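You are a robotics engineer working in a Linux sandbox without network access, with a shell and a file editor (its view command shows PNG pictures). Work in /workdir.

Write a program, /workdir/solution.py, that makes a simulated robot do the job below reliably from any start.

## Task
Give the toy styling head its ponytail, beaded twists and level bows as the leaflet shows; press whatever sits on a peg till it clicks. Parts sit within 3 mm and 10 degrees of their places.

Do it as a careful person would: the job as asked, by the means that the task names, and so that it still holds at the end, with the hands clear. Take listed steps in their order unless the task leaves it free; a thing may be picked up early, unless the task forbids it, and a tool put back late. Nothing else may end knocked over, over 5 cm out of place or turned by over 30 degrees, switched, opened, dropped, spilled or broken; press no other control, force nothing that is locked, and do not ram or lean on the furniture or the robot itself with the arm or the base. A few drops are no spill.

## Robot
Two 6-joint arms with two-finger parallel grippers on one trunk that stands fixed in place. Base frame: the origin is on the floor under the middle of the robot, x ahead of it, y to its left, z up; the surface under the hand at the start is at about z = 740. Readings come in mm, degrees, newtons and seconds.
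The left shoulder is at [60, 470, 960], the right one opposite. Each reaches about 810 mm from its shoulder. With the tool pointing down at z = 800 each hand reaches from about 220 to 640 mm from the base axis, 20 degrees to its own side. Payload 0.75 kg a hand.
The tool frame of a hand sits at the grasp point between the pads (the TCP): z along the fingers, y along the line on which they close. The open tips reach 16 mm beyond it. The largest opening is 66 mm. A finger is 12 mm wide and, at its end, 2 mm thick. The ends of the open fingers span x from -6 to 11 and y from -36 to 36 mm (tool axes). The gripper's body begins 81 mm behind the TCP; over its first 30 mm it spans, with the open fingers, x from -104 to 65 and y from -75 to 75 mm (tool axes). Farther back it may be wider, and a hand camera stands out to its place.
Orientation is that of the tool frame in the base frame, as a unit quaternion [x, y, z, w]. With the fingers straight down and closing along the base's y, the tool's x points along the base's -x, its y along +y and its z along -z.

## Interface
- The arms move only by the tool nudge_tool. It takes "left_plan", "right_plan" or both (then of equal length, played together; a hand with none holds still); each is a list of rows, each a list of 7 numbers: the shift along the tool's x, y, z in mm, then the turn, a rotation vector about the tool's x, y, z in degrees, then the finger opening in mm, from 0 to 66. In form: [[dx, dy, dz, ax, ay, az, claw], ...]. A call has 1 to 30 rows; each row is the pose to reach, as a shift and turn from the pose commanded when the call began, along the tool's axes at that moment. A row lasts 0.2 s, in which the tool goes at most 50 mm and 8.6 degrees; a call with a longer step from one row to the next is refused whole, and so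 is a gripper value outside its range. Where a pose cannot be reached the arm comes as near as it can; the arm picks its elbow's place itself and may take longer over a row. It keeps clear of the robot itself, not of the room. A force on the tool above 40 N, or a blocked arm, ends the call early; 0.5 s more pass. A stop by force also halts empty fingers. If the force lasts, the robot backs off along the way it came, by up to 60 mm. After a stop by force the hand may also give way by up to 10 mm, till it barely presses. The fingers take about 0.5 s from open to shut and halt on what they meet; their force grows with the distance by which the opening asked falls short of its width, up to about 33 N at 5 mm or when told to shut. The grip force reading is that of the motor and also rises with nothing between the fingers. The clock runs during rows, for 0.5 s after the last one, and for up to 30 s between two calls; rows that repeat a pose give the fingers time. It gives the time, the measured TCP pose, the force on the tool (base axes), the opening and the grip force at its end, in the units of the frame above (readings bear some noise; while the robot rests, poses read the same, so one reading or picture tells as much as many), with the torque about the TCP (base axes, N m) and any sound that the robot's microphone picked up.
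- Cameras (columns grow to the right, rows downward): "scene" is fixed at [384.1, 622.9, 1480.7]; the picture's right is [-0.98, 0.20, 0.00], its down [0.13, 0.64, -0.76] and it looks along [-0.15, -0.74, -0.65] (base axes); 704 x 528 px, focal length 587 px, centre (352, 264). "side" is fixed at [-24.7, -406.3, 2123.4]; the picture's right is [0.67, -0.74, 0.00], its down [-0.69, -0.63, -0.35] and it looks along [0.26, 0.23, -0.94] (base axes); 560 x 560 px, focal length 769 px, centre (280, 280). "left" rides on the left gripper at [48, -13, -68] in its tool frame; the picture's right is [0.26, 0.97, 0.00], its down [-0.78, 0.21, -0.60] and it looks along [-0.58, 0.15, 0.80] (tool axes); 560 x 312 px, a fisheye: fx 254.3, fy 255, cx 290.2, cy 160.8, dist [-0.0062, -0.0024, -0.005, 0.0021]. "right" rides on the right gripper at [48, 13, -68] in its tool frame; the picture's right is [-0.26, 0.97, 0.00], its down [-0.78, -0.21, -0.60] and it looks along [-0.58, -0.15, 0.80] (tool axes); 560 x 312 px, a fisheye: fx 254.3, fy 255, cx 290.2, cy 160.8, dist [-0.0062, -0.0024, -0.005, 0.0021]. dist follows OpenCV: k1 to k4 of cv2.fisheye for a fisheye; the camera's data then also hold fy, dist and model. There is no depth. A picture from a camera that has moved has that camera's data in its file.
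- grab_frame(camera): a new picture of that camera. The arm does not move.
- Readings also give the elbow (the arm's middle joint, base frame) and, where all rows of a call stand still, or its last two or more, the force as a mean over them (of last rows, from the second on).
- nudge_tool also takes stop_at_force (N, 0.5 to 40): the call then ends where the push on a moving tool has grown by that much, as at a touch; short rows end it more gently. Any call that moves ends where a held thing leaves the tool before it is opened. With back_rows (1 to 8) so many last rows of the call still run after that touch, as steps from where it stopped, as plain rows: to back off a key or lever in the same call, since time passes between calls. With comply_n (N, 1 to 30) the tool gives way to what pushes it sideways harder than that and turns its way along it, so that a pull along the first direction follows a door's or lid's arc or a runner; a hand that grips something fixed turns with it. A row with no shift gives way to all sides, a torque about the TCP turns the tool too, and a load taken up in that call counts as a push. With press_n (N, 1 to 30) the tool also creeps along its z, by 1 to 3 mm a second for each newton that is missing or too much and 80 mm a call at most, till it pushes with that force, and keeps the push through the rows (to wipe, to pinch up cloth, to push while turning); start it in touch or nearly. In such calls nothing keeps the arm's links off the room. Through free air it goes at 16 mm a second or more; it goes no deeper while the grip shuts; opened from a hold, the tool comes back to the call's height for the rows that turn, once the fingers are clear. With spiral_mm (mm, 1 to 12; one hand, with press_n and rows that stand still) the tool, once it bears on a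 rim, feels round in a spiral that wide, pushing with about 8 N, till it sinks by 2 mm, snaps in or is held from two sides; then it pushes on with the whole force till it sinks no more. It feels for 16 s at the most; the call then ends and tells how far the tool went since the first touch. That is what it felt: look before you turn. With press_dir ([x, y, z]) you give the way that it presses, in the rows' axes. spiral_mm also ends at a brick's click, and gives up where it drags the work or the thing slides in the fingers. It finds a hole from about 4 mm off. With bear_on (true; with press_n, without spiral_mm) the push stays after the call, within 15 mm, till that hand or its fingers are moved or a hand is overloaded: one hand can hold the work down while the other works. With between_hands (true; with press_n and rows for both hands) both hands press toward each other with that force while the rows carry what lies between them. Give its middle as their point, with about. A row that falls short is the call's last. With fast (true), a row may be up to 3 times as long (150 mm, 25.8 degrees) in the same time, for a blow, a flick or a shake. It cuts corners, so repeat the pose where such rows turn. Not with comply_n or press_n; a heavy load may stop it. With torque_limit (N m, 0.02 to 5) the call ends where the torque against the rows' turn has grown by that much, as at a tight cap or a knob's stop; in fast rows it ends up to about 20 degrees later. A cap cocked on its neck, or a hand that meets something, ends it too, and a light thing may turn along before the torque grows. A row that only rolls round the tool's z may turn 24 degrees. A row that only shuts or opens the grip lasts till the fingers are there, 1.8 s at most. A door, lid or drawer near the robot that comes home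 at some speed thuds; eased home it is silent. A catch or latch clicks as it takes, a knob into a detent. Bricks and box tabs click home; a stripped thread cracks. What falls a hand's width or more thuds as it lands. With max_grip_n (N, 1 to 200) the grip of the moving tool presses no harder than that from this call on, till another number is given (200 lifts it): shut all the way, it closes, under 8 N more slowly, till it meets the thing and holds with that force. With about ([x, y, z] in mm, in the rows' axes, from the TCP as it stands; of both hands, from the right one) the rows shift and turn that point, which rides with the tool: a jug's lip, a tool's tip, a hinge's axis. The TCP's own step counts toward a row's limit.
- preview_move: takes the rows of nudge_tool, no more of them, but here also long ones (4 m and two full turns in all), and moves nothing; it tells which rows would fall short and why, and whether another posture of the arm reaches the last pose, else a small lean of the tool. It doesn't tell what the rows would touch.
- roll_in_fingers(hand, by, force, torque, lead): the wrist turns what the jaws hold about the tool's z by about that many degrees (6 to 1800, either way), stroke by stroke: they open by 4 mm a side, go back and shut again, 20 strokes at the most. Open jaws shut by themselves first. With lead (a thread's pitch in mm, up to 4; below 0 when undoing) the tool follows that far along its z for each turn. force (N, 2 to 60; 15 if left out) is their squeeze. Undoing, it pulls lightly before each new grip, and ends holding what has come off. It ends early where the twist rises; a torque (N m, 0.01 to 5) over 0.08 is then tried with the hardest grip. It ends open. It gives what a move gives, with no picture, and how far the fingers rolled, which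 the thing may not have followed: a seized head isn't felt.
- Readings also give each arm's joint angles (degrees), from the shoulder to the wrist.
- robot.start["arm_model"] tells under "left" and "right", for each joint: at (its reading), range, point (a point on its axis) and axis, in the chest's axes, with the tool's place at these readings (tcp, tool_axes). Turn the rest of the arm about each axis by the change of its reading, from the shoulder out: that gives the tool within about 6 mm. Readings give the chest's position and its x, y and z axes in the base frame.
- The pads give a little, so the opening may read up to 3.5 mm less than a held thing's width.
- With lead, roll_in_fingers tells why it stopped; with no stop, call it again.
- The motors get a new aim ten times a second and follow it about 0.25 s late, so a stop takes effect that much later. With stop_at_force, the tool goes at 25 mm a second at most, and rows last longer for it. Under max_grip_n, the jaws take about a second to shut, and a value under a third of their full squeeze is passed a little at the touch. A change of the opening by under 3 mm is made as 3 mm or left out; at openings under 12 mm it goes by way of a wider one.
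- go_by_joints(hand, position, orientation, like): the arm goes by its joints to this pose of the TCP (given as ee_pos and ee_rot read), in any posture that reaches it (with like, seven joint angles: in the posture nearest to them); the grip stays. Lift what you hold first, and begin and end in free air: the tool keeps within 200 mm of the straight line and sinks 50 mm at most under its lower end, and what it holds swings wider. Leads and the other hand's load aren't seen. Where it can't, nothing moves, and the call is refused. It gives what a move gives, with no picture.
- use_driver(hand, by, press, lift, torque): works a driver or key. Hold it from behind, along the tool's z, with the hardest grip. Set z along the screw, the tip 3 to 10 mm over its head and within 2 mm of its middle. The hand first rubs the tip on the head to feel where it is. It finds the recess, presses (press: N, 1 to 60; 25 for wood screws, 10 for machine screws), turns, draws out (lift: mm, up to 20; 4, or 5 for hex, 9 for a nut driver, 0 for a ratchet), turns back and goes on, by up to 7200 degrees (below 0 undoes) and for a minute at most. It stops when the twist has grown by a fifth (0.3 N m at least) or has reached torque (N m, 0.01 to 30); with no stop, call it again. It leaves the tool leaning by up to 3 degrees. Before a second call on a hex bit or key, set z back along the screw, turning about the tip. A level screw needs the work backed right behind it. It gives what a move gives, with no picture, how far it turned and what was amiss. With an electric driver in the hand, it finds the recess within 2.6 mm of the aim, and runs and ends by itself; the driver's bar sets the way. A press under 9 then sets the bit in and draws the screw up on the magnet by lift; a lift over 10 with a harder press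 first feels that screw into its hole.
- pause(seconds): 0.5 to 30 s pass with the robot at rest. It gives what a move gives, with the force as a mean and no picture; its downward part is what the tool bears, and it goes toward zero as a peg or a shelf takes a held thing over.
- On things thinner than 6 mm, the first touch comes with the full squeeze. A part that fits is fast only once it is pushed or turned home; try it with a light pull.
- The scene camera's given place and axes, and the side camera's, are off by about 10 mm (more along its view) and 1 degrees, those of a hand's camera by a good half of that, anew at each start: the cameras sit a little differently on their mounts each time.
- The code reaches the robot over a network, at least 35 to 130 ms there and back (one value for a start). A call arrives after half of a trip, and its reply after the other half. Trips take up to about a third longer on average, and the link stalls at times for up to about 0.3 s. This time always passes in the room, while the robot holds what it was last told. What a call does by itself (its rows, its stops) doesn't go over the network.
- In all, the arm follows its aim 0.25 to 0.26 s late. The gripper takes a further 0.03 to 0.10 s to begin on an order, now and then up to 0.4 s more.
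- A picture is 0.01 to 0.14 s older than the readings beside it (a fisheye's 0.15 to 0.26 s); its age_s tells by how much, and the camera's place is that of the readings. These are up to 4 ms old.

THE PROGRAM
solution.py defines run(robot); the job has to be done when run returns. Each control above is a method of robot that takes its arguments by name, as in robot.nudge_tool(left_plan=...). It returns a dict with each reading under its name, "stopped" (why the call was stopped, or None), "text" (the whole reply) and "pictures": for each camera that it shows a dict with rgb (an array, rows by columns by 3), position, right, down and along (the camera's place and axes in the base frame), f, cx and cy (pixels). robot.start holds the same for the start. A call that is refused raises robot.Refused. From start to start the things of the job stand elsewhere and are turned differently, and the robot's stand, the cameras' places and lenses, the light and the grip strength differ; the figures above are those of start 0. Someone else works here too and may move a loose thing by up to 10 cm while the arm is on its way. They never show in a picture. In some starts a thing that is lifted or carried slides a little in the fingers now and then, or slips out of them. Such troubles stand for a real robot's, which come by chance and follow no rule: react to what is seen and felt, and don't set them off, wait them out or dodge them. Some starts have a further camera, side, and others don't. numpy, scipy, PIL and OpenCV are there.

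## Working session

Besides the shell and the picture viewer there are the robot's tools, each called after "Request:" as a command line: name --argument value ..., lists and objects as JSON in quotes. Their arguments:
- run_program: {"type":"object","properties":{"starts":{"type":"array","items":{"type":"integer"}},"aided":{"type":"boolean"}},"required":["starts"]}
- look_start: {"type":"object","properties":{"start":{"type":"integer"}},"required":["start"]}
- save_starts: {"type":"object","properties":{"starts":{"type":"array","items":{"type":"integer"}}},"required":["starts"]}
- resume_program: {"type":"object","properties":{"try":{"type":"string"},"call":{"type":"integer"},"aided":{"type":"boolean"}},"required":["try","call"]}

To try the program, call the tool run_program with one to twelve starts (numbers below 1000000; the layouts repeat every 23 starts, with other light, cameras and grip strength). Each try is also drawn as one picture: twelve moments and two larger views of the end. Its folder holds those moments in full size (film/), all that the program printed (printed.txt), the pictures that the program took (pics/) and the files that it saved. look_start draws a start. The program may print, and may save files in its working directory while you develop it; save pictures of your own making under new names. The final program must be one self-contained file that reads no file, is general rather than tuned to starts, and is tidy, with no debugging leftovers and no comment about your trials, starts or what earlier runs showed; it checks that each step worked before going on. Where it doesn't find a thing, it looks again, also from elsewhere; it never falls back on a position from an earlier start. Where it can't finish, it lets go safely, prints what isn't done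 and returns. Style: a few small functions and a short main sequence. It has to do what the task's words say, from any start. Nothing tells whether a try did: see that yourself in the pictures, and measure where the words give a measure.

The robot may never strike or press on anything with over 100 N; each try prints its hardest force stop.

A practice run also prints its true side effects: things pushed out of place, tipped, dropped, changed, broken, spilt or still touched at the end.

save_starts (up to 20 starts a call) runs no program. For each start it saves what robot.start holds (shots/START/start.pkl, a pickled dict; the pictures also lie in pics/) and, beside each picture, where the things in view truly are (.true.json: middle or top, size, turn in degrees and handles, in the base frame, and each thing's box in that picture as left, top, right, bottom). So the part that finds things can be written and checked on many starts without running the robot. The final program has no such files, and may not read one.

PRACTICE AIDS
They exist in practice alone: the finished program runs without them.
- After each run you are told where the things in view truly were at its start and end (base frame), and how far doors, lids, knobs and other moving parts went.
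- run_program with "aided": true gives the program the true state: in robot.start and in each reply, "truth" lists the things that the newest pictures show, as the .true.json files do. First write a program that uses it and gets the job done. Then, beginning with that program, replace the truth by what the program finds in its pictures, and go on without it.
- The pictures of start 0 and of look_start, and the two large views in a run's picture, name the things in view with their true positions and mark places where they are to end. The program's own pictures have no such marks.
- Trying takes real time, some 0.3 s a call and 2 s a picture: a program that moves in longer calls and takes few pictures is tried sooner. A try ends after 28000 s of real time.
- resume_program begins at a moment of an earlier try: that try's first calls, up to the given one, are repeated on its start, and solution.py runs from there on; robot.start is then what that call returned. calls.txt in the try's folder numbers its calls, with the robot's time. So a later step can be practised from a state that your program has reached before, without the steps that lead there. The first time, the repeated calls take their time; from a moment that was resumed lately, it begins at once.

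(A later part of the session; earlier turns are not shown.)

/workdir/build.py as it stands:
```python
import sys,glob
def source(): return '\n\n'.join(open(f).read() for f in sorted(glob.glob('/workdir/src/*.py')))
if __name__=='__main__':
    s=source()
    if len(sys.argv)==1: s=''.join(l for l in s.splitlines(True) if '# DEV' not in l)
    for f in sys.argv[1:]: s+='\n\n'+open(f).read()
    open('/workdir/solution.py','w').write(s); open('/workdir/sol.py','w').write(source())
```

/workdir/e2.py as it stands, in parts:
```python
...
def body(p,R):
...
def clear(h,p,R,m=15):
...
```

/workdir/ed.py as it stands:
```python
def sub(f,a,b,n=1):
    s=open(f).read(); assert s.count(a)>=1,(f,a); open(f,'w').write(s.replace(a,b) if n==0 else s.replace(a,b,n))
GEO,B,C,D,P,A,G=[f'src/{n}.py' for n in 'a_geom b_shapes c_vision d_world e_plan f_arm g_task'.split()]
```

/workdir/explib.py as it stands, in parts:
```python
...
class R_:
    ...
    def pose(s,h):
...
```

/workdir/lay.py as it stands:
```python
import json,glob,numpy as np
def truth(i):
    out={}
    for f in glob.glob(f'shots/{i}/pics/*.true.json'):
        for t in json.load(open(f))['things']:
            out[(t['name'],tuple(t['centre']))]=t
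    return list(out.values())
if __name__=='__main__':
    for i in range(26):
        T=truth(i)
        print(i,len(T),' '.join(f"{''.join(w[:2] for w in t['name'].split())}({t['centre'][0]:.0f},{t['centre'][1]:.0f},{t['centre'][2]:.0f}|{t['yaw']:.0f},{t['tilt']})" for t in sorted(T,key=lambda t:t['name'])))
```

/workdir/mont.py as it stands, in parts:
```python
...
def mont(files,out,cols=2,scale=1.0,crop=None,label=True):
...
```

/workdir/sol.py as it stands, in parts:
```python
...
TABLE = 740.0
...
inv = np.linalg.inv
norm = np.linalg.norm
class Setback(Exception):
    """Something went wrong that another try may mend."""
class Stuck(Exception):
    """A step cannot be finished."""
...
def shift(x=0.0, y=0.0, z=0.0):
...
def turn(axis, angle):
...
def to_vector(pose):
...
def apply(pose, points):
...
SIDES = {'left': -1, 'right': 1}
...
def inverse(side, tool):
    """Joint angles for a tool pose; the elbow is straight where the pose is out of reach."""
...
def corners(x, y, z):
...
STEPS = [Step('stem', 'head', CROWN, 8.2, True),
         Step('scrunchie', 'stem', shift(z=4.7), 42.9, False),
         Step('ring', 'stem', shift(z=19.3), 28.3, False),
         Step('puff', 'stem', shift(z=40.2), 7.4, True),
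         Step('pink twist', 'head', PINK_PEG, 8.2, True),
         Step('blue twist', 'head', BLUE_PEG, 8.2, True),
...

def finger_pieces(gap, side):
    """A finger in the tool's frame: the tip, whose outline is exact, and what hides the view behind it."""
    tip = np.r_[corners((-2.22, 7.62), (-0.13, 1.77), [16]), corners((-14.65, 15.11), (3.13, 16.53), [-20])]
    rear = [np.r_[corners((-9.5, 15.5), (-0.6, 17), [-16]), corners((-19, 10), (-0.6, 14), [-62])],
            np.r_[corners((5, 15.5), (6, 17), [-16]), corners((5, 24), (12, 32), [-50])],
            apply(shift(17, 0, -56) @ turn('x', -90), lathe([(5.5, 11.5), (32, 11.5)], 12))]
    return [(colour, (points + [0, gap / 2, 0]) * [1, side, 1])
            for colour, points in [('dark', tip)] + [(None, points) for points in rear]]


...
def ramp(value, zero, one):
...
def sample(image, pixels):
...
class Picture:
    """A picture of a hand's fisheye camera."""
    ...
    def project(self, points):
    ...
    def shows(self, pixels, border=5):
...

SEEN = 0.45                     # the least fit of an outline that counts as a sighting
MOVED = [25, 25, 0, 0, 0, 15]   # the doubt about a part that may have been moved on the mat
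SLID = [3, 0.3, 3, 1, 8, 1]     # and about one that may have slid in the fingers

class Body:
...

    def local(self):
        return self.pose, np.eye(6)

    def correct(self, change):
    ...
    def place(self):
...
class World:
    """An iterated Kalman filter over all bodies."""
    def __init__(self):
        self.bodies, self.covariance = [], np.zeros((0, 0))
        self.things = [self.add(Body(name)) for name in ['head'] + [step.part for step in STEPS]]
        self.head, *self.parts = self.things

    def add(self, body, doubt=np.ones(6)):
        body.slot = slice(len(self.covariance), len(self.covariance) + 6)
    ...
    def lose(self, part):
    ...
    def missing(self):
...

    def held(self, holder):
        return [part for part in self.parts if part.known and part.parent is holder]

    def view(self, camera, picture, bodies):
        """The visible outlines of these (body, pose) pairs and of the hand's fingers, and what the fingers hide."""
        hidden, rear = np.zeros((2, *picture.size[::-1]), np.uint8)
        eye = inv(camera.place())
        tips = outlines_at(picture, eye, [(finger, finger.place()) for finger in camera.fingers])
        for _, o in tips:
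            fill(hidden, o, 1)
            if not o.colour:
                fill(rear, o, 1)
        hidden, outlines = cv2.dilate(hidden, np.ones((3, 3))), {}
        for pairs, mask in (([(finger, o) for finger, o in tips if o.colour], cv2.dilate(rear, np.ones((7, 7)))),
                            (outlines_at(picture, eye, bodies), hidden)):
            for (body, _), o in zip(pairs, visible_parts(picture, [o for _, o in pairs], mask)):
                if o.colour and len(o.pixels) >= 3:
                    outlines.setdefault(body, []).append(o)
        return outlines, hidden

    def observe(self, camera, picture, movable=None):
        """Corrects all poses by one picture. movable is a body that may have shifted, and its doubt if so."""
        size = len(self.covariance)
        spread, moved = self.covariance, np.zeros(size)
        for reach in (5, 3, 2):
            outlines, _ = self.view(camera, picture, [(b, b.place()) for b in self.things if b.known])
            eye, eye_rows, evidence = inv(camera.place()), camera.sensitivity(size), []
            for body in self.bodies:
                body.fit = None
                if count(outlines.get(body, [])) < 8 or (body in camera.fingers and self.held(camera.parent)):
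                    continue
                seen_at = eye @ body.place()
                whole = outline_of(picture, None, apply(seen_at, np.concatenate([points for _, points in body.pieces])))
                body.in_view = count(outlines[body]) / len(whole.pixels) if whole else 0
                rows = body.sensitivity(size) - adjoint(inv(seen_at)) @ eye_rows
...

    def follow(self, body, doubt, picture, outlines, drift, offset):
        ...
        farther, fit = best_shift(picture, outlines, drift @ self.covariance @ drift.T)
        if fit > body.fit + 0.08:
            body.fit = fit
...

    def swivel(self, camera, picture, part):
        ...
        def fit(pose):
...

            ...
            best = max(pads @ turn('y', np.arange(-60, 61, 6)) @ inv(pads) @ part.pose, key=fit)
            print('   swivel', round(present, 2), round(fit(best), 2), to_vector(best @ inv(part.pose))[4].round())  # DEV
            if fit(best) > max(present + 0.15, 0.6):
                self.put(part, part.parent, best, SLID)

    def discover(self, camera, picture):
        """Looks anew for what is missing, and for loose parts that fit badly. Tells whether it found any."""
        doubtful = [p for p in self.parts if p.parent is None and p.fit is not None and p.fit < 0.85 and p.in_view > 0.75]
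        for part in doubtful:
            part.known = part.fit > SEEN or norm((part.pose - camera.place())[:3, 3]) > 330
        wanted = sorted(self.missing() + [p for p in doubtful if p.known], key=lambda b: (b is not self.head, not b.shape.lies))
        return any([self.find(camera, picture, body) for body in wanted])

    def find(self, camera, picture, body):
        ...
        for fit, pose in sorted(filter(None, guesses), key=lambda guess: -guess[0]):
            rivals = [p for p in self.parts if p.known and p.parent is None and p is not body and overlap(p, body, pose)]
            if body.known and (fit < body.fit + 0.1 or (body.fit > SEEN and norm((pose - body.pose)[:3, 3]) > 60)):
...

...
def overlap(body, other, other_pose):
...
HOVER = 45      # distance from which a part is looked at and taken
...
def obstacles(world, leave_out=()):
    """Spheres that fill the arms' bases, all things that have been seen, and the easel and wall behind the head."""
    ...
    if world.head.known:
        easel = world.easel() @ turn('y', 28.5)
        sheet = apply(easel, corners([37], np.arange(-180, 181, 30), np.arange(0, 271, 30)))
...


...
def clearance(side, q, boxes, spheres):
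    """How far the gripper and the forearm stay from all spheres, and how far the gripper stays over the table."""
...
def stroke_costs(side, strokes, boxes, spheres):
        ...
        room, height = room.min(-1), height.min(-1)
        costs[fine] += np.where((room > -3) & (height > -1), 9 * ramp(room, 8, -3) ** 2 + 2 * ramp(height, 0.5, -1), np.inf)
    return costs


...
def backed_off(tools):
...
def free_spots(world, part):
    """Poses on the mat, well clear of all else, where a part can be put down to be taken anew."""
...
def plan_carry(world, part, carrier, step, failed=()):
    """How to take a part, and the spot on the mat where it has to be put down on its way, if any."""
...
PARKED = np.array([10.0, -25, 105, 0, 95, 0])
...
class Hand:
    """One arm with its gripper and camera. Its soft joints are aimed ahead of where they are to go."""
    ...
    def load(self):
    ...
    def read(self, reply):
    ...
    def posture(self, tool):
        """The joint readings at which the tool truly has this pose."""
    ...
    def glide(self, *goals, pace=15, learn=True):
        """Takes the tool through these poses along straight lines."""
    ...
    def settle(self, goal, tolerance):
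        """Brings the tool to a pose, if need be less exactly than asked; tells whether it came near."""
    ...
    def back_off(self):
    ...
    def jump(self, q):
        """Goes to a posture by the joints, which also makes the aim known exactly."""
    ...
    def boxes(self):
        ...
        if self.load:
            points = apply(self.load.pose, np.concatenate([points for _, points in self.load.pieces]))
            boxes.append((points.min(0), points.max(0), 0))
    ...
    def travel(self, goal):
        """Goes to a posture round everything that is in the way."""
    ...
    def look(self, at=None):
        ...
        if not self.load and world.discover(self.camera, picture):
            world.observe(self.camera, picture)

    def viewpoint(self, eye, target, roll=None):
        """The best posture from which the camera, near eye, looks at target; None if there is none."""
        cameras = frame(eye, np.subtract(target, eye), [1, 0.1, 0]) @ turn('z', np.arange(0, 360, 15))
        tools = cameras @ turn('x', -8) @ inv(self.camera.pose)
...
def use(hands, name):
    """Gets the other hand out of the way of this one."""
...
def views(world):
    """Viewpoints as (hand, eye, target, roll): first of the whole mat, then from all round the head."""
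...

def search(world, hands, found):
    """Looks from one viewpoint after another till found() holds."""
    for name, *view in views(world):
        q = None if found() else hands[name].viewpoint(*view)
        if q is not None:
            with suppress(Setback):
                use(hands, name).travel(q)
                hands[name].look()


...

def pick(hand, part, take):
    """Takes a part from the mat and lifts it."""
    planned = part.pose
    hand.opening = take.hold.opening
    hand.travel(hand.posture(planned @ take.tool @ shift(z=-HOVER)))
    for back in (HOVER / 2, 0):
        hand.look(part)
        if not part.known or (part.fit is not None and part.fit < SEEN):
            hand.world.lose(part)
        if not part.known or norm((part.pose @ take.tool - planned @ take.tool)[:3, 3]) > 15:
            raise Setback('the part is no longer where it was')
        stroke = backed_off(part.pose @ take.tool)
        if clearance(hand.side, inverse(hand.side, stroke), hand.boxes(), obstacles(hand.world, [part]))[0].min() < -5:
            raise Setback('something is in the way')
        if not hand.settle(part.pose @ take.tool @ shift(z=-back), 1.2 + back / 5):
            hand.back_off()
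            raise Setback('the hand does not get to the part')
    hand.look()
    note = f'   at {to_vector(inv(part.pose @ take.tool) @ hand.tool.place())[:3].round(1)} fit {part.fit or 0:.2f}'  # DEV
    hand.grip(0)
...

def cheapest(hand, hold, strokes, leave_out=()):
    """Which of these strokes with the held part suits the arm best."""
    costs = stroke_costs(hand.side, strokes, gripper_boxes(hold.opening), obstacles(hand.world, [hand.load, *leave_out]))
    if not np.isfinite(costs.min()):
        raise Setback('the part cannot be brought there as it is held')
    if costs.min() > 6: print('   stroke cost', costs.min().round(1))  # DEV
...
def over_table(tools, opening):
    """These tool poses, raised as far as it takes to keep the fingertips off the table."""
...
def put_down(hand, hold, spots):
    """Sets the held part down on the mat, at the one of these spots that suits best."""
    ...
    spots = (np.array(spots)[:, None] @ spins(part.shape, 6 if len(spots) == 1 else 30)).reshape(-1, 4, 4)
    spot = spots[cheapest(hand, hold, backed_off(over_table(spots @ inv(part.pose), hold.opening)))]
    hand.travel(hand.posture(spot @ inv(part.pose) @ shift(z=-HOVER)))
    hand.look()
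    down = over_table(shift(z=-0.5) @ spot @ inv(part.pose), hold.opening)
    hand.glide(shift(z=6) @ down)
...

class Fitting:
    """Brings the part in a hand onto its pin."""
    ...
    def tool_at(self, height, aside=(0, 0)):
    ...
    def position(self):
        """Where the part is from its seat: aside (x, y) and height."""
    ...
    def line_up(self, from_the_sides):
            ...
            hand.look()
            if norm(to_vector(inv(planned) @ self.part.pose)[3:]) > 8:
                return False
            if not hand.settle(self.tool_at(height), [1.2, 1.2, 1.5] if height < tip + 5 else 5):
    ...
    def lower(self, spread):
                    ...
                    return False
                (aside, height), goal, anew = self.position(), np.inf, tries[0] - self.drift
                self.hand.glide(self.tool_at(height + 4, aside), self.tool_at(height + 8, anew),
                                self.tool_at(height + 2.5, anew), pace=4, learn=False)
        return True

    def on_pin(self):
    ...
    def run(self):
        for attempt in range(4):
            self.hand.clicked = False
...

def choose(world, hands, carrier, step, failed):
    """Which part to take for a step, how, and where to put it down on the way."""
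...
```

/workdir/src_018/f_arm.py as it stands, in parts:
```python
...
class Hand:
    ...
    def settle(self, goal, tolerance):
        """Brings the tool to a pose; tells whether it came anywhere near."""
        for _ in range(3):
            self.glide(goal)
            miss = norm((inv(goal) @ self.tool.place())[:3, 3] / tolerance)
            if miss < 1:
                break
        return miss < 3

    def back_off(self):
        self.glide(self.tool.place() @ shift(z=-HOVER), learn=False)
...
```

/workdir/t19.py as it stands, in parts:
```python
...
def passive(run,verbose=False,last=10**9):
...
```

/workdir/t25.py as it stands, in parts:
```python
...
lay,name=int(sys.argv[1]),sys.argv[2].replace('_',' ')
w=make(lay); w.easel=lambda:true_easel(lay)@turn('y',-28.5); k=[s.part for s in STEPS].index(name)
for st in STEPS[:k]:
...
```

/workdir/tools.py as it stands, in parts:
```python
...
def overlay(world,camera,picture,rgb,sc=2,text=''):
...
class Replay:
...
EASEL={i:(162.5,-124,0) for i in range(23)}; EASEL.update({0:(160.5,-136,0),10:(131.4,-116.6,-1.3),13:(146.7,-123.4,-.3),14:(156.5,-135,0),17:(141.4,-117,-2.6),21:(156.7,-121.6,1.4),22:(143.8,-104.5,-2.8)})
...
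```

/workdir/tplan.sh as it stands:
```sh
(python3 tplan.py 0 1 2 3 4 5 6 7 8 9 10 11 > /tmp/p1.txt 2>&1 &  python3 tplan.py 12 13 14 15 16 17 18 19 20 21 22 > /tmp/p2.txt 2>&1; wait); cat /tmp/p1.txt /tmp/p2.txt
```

```bash
cd /workdir && python3 - <<'E'
from ed import *
sub(B,"""def finger_pieces(gap, side):""","""# Places behind the head where the foot of the leaflet's easel may stand, and how its sheet leans back from there.
EASELS = np.array([shift(x, y) @ turn('z', yaw) @ turn('y', 28.5)
                   for x, y, yaw in product(range(115, 190, 3), range(-150, -90, 6), range(-4, 5))])


def finger_pieces(gap, side):""")
sub(D,"""        self.head, *self.parts = self.things
""","""        self.head, *self.parts = self.things
        self.easel_votes = np.zeros(len(EASELS))
""")
sub(D,"""    def view(self, camera, picture, bodies):""","""    def easel(self):
        return self.head.pose @ EASELS[self.easel_votes.argmax()]

    def vote_for_easel(self, camera, picture):
        \"\"\"Credits each place of the easel at which the lower rim of the sheet would part white from mat.\"\"\"
        rims = [np.r_[corners([0], np.arange(-200, 201, 16), [inset]), corners([0], (inset - 210, 210 - inset), (6, 14, 22, 30))]
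                for inset in (3, -3)]
        inside, outside = (picture.project(apply(inv(camera.place()) @ self.head.pose @ EASELS, rim)) for rim in rims)
        edge = sample(picture.maps['white'], inside) * sample(picture.maps['mat'], outside)
        self.easel_votes += (edge * picture.shows(inside)).sum(1)

    def view(self, camera, picture, bodies):""")
sub(P,"world.easel() @ turn('y', 28.5)","world.easel()")
sub(A,"""            world.observe(self.camera, picture)

""","""            world.observe(self.camera, picture)
        if world.head.known:
            world.vote_for_easel(self.camera, picture)

""")
sub('tplan.py',"@turn('y',-28.5)","")
sub('t25.py',"@turn('y',-28.5)","")
E
cat > t29.py <<'E'
from tools import *
import t19
for run in sys.argv[1:]:
    r,w,bad,ims,n=t19.passive(run); e=inv(w.head.pose)@w.easel()@turn('y',-28.5); v=w.easel_votes
    print(run,r.no%23,n,'pics',e[:2,3].round(),round(to_vector(e)[5]),'true',EASEL[r.no%23],'votes',v.max().round(),'head yaw',to_vector(w.head.pose)[5].round(1),'missing',[b.name for b in w.missing()],*bad,flush=True)
E
(python3 t29.py 17:21 17:0 17:2 17:4 18:1 18:5 18:6 18:7 18:8 19:26 19:32 > /tmp/a1 2>&1 & python3 t29.py 19:33 19:34 19:35 19:36 19:37 19:38 19:39 19:40 19:41 19:45 > /tmp/a2 2>&1; wait); cat /tmp/a1 /tmp/a2
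```

```text
17:21 21 7 pics [ 157. -120.] 1 true (156.7, -121.6, 1.4) votes 74.0 head yaw -0.3 missing [] 18:blue twist(45,91)
17:0 0 11 pics [ 163. -132.] 0 true (160.5, -136, 0) votes 149.0 head yaw 0.8 missing []
17:2 2 12 pics [ 166. -126.] 0 true (162.5, -124, 0) votes 71.0 head yaw -0.2 missing ['blue twist', 'white bead']
17:4 4 11 pics [ 163. -126.] 0 true (162.5, -124, 0) votes 174.0 head yaw -0.7 missing []
18:1 1 12 pics [ 166. -120.] 0 true (162.5, -124, 0) votes 130.0 head yaw 0.7 missing []
18:5 5 11 pics [ 163. -126.] 0 true (162.5, -124, 0) votes 86.0 head yaw -0.6 missing []
18:6 6 12 pics [ 163. -126.] 0 true (162.5, -124, 0) votes 124.0 head yaw 0.4 missing []
18:7 7 10 pics [ 163. -126.] 0 true (162.5, -124, 0) votes 126.0 head yaw -0.0 missing []
18:8 8 9 pics [ 166. -120.] 0 true (162.5, -124, 0) votes 120.0 head yaw 0.6 missing []
19:26 3 15 pics [ 163. -120.] 0 true (162.5, -124, 0) votes 226.0 head yaw -0.2 missing []
19:32 9 11 pics [ 163. -126.] 0 true (162.5, -124, 0) votes 121.0 head yaw 0.2 missing []
19:33 10 9 pics [ 133. -120.] -1 true (131.4, -116.6, -1.3) votes 104.0 head yaw -1.0 missing []
19:34 11 12 pics [ 166. -126.] 0 true (162.5, -124, 0) votes 91.0 head yaw -0.2 missing []
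19:35 12 10 pics [ 115. -150.] -4 true (162.5, -124, 0) votes 0.0 head yaw 0.0 missing ['head'] 25:white bead(55,149) 25:pink bobble(39,63)
19:36 13 11 pics [ 148. -120.] 0 true (146.7, -123.4, -0.3) votes 117.0 head yaw 0.4 missing []
19:37 14 11 pics [ 160. -132.] 0 true (156.5, -135, 0) votes 105.0 head yaw 0.7 missing ['white bead']
19:38 15 11 pics [ 163. -120.] 0 true (162.5, -124, 0) votes 121.0 head yaw 0.1 missing []
19:39 16 9 pics [ 163. -126.] 0 true (162.5, -124, 0) votes 93.0 head yaw -0.5 missing []
19:40 17 10 pics [ 142. -114.] -3 true (141.4, -117, -2.6) votes 143.0 head yaw 0.9 missing []
19:41 18 26 pics [ 163. -126.] 0 true (162.5, -124, 0) votes 217.0 head yaw 0.0 missing [] 63:stem(56,73)
19:45 22 11 pics [ 148. -102.] -2 true (143.8, -104.5, -2.8) votes 97.0 head yaw -0.4 missing []
```

```bash
cd /workdir && cat > t30.py <<'E'
import sys,re,glob,collections
R=collections.defaultdict(list)
for pat in sys.argv[1:]:
  for f in sorted(glob.glob(f'runs/{int(pat):03d}_start*/notes.txt')):
    for l in open(f):
        m=re.match(r'([a-z ]+) (left|right) [\d.]+ tilt \S+ (relay)?',l)
        if m: part=m[1]; relay=m[3]
        if l.startswith('   left') and not relay: R[part].append(tuple(map(float,l.split()[1:3])))
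for k,v in R.items(): print(k,len(v),sorted(v)[:5],'view',sorted(x[1] for x in v)[:3])
E
python3 t30.py 17 18 19
sed -i "s#glob.glob('/workdir/src/\*.py')#glob.glob('/workdir/'+os.environ.get('SRC','src')+'/*.py')#; s/^import sys,glob/import sys,glob,os/" build.py; cat empty.py
cat > t31.py <<'E'
from tools import *
import io,contextlib
# replay; print each swivel / follow of a held part with the share of mat round it
def around(w,camera,picture,part,pose):
    O=w.view(camera,picture,[(part,part.parent.place()@pose)])[0].get(part,[])
    if not O: return 0
    return float(sample(picture.maps['mat'],np.concatenate([o.pixels+(o.probe+2)*o.normals for o in O])[None]).mean())
_s=World.swivel; _f=World.follow; _l=Hand.look
def swivel(w,camera,picture,part):
    p=part.pose; _s(w,camera,picture,part)
    if part.pose is not p: ev.append(f'SW {to_vector(part.pose@inv(p))[4]:.0f} mat {around(w,camera,picture,part,part.pose):.2f}')
def follow(w,body,doubt,picture,outlines,drift,offset):
    f=body.fit; o=_f(w,body,doubt,picture,outlines,drift,offset)
    if body.parent and body.fit!=f: ev.append(f'FO {f:.2f}>{body.fit:.2f}')
    return o
def look(s,*a):
    ev.clear(); p=s.load and s.load.pose; _l(s,*a)
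    if ev:
        print(run_,r.n,s.load.name,*ev,to_vector(s.load.pose@inv(p))[3:].round(),(inv(p)@s.load.pose)[:3,3].round(),file=sys.stderr)
        ims.append(overlay(s.world,s.camera,Picture(dict(r.log[r.n][2]['pictures'][s.name],rgb=r.rgb)),r.rgb,text=f'{run_} {r.n} '+' '.join(ev))[200:,260:900])
World.swivel,World.follow,Hand.look=swivel,follow,look; ev=[]; ims=[]
for run_ in sys.argv[2:]:
    r=Replay(run_)
    try:
        with contextlib.redirect_stdout(io.StringIO()): run(r)
    except End: print(run_,'ended early',r.n,file=sys.stderr)
pickle.dump(ims,open(f'/tmp/{sys.argv[1]}.pkl','wb'))
E
export SRC=src_019; (python3 t31.py i1 19:32 19:33 19:34 19:36 19:37 > /tmp/a1 2>&1 & python3 t31.py i2 19:38 19:39 19:40 19:41 19:45 > /tmp/a2 2>&1; wait); cat /tmp/a1 /tmp/a2
```

```text
stem 19 [(0.47, 0.82), (0.58, 0.83), (0.61, 0.8), (0.64, 0.82), (0.65, 0.81)] view [0.5, 0.56, 0.59]
scrunchie 19 [(0.92, 0.85), (0.94, 0.91), (0.96, 1.0), (0.97, 0.94), (0.97, 0.95)] view [0.85, 0.91, 0.91]
ring 19 [(0.79, 0.94), (0.96, 0.94), (1.0, 1.0), (1.0, 1.0), (1.0, 1.0)] view [0.94, 0.94, 1.0]
puff 19 [(0.91, 0.66), (0.95, 0.53), (0.95, 0.73), (0.97, 0.54), (0.98, 0.55)] view [0.36, 0.48, 0.48]
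pink twist 20 [(0.6, 1.11), (0.73, 1.24), (0.75, 1.11), (0.75, 1.14), (0.79, 1.15)] view [0.79, 0.8, 0.91]
blue twist 18 [(0.63, 0.71), (0.67, 1.23), (0.71, 1.16), (0.71, 1.16), (0.71, 1.18)] view [0.71, 0.94, 0.97]
white bead 37 [(0.58, 1.05), (1.0, 0.8), (1.0, 0.85), (1.0, 0.87), (1.0, 0.87)] view [0.8, 0.85, 0.86]
purple bead 36 [(0.96, 0.91), (0.99, 1.0), (0.99, 1.0), (0.99, 1.0), (0.99, 1.0)] view [0.91, 0.97, 1.0]
pink bobble 18 [(0.93, 0.96), (0.96, 0.94), (0.96, 1.0), (0.97, 0.98), (0.98, 0.86)] view [0.84, 0.84, 0.86]
blue bobble 24 [(0.93, 0.94), (0.95, 0.86), (0.95, 1.0), (0.96, 0.98), (0.96, 0.98)] view [0.83, 0.85, 0.86]
bow 36 [(0.89, 0.98), (0.89, 0.98), (0.91, 0.97), (0.93, 0.92), (0.93, 0.94)] view [0.88, 0.9, 0.91]
19:32 140 pink twist FO 0.40>0.59 [0. 2. 0.] [-1. -0. -3.]
19:33 32 stem FO 0.39>0.73 [1. 7. 1.] [-3. -0.  5.]
19:33 74 stem FO 0.15>0.52 [ -1. -14.  -1.] [ 1.  0. -5.]
19:34 196 blue twist FO 0.53>0.65 [-0. -1.  0.] [ 0. -0. -0.]
19:37 180 blue twist FO 0.10>0.33 [ 0. -5.  0.] [ 4. -1.  3.]
19:37 267 blue twist SW -24 mat 0.02 [ -0. -16.  -0.] [-2.  0.  0.]
19:41 69 stem FO 0.43>0.57 [-0. -3. -0.] [-2.  0. -3.]
19:41 73 stem SW -60 mat 0.31 [ -1. -60.   0.] [-16.   4.  13.]
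19:45 193 pink twist FO 0.34>0.60 [  0. -30.   0.] [-2.  0.  3.]
19:45 195 pink twist SW 54 mat 0.02 [-0. 58. -0.] [-1.  0.  4.]
```

```bash
cd /workdir && python3 -c "
import pickle
from mont import *
mont(pickle.load(open('/tmp/i1.pkl','rb'))+pickle.load(open('/tmp/i2.pkl','rb')),'v/a.png',4,.7)"
```

```text
(no output)
```

View /workdir/v/a.png

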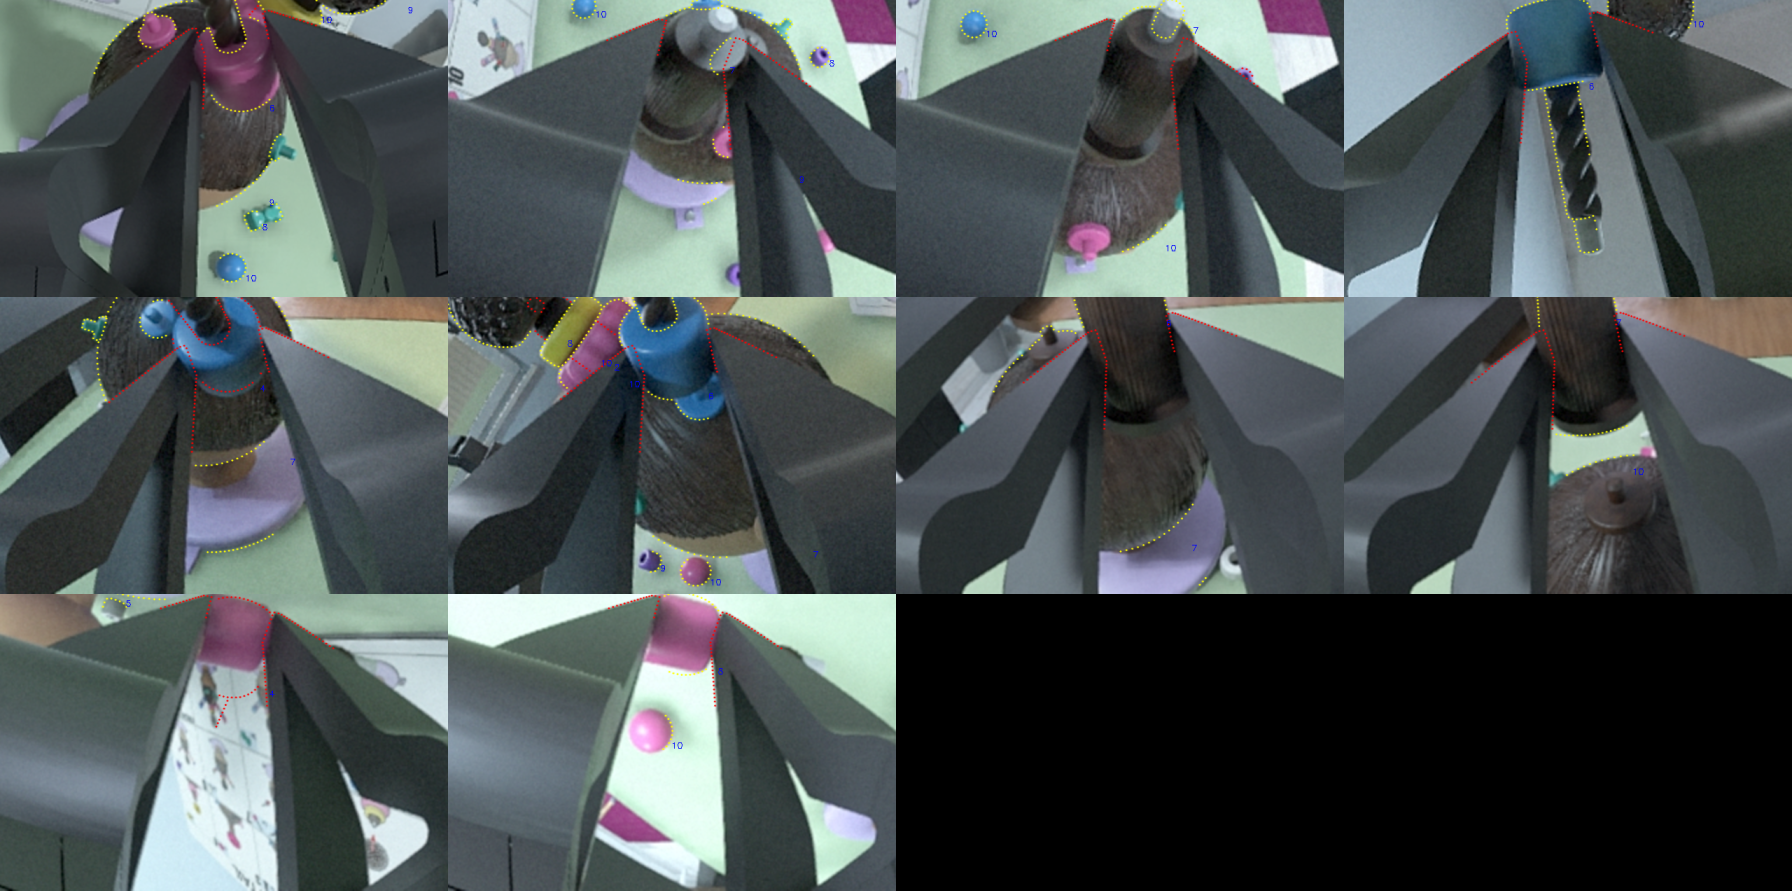

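```bash
cd /workdir && diff -r src src_019 | head -80; grep -n "HEAD\b" tools.py | head -3; cat build.py
```

```text
diff -r src/b_shapes.py src_019/b_shapes.py
79,80c79
<              Hold(shift(z=23.8) @ turn('x', 90), 47.6, 58, 15, False),
<              Hold(shift(13.8, 0, 20.1) @ turn('x', 90), 40.2, 49, 15, False, (90,))]
---
>              Hold(shift(z=23.8) @ turn('x', 90), 47.6, 58, 15, False)]
146,150d144
< 
< 
< # Places behind the head where the foot of the leaflet's easel may stand, and how its sheet leans back from there.
< EASELS = np.array([shift(x, y) @ turn('z', yaw) @ turn('y', 28.5)
<                    for x, y, yaw in product(range(115, 190, 3), range(-150, -90, 6), range(-4, 5))])
diff -r src/d_world.py src_019/d_world.py
59d58
<         self.easel_votes = np.zeros(len(EASELS))
91,101d89
< 
<     def easel(self):
<         return self.head.pose @ EASELS[self.easel_votes.argmax()]
< 
<     def vote_for_easel(self, camera, picture):
<         """Credits each place of the easel at which the lower rim of the sheet would part white from mat."""
<         rims = [np.r_[corners([0], np.arange(-200, 201, 16), [inset]), corners([0], (inset - 210, 210 - inset), (6, 14, 22, 30))]
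<                 for inset in (3, -3)]
<         inside, outside = (picture.project(apply(inv(camera.place()) @ self.head.pose @ EASELS, rim)) for rim in rims)
<         edge = sample(picture.maps['white'], inside) * sample(picture.maps['mat'], outside)
<         self.easel_votes += (edge * picture.shows(inside)).sum(1)
diff -r src/e_plan.py src_019/e_plan.py
20,22c20,22
<         easel = world.easel()
<         sheet = apply(easel, corners([37], np.arange(-180, 181, 30), np.arange(0, 271, 30)))
<         edges = apply(easel, np.r_[corners([11], (-210, 210), np.arange(0, 291, 15)), corners([11], np.arange(-195, 196, 15), [288])])
---
>         easel = world.head.pose @ shift(164, -124) @ turn('y', 36)
>         sheet = apply(easel, corners([37], np.arange(-165, 166, 30), np.arange(0, 301, 30)))
>         edges = apply(easel, corners([11], (-199, 199), np.arange(0, 331, 15)))
diff -r src/f_arm.py src_019/f_arm.py
180,181d179
<         if world.head.known:
<             world.vote_for_easel(self.camera, picture)
7:HEAD={0:(378,-100),3:(478,100),4:(428,0),9:(428,-100),10:(478,50),12:(478,-50),18:(478,-150)}
9:    for i in L: HEAD[i]=p
18:    w=World(); w.put(w.head,None,shift(*HEAD[i%23],TABLE),np.ones(6))
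import sys,glob,os
def source(): return '\n\n'.join(open(f).read() for f in sorted(glob.glob('/workdir/'+os.environ.get('SRC','src')+'/*.py')))
if __name__=='__main__':
    s=source()
    if len(sys.argv)==1: s=''.join(l for l in s.splitlines(True) if '# DEV' not in l)
    for f in sys.argv[1:]: s+='\n\n'+open(f).read()
    open('/workdir/solution.py','w').write(s); open('/workdir/sol.py','w').write(source())
```

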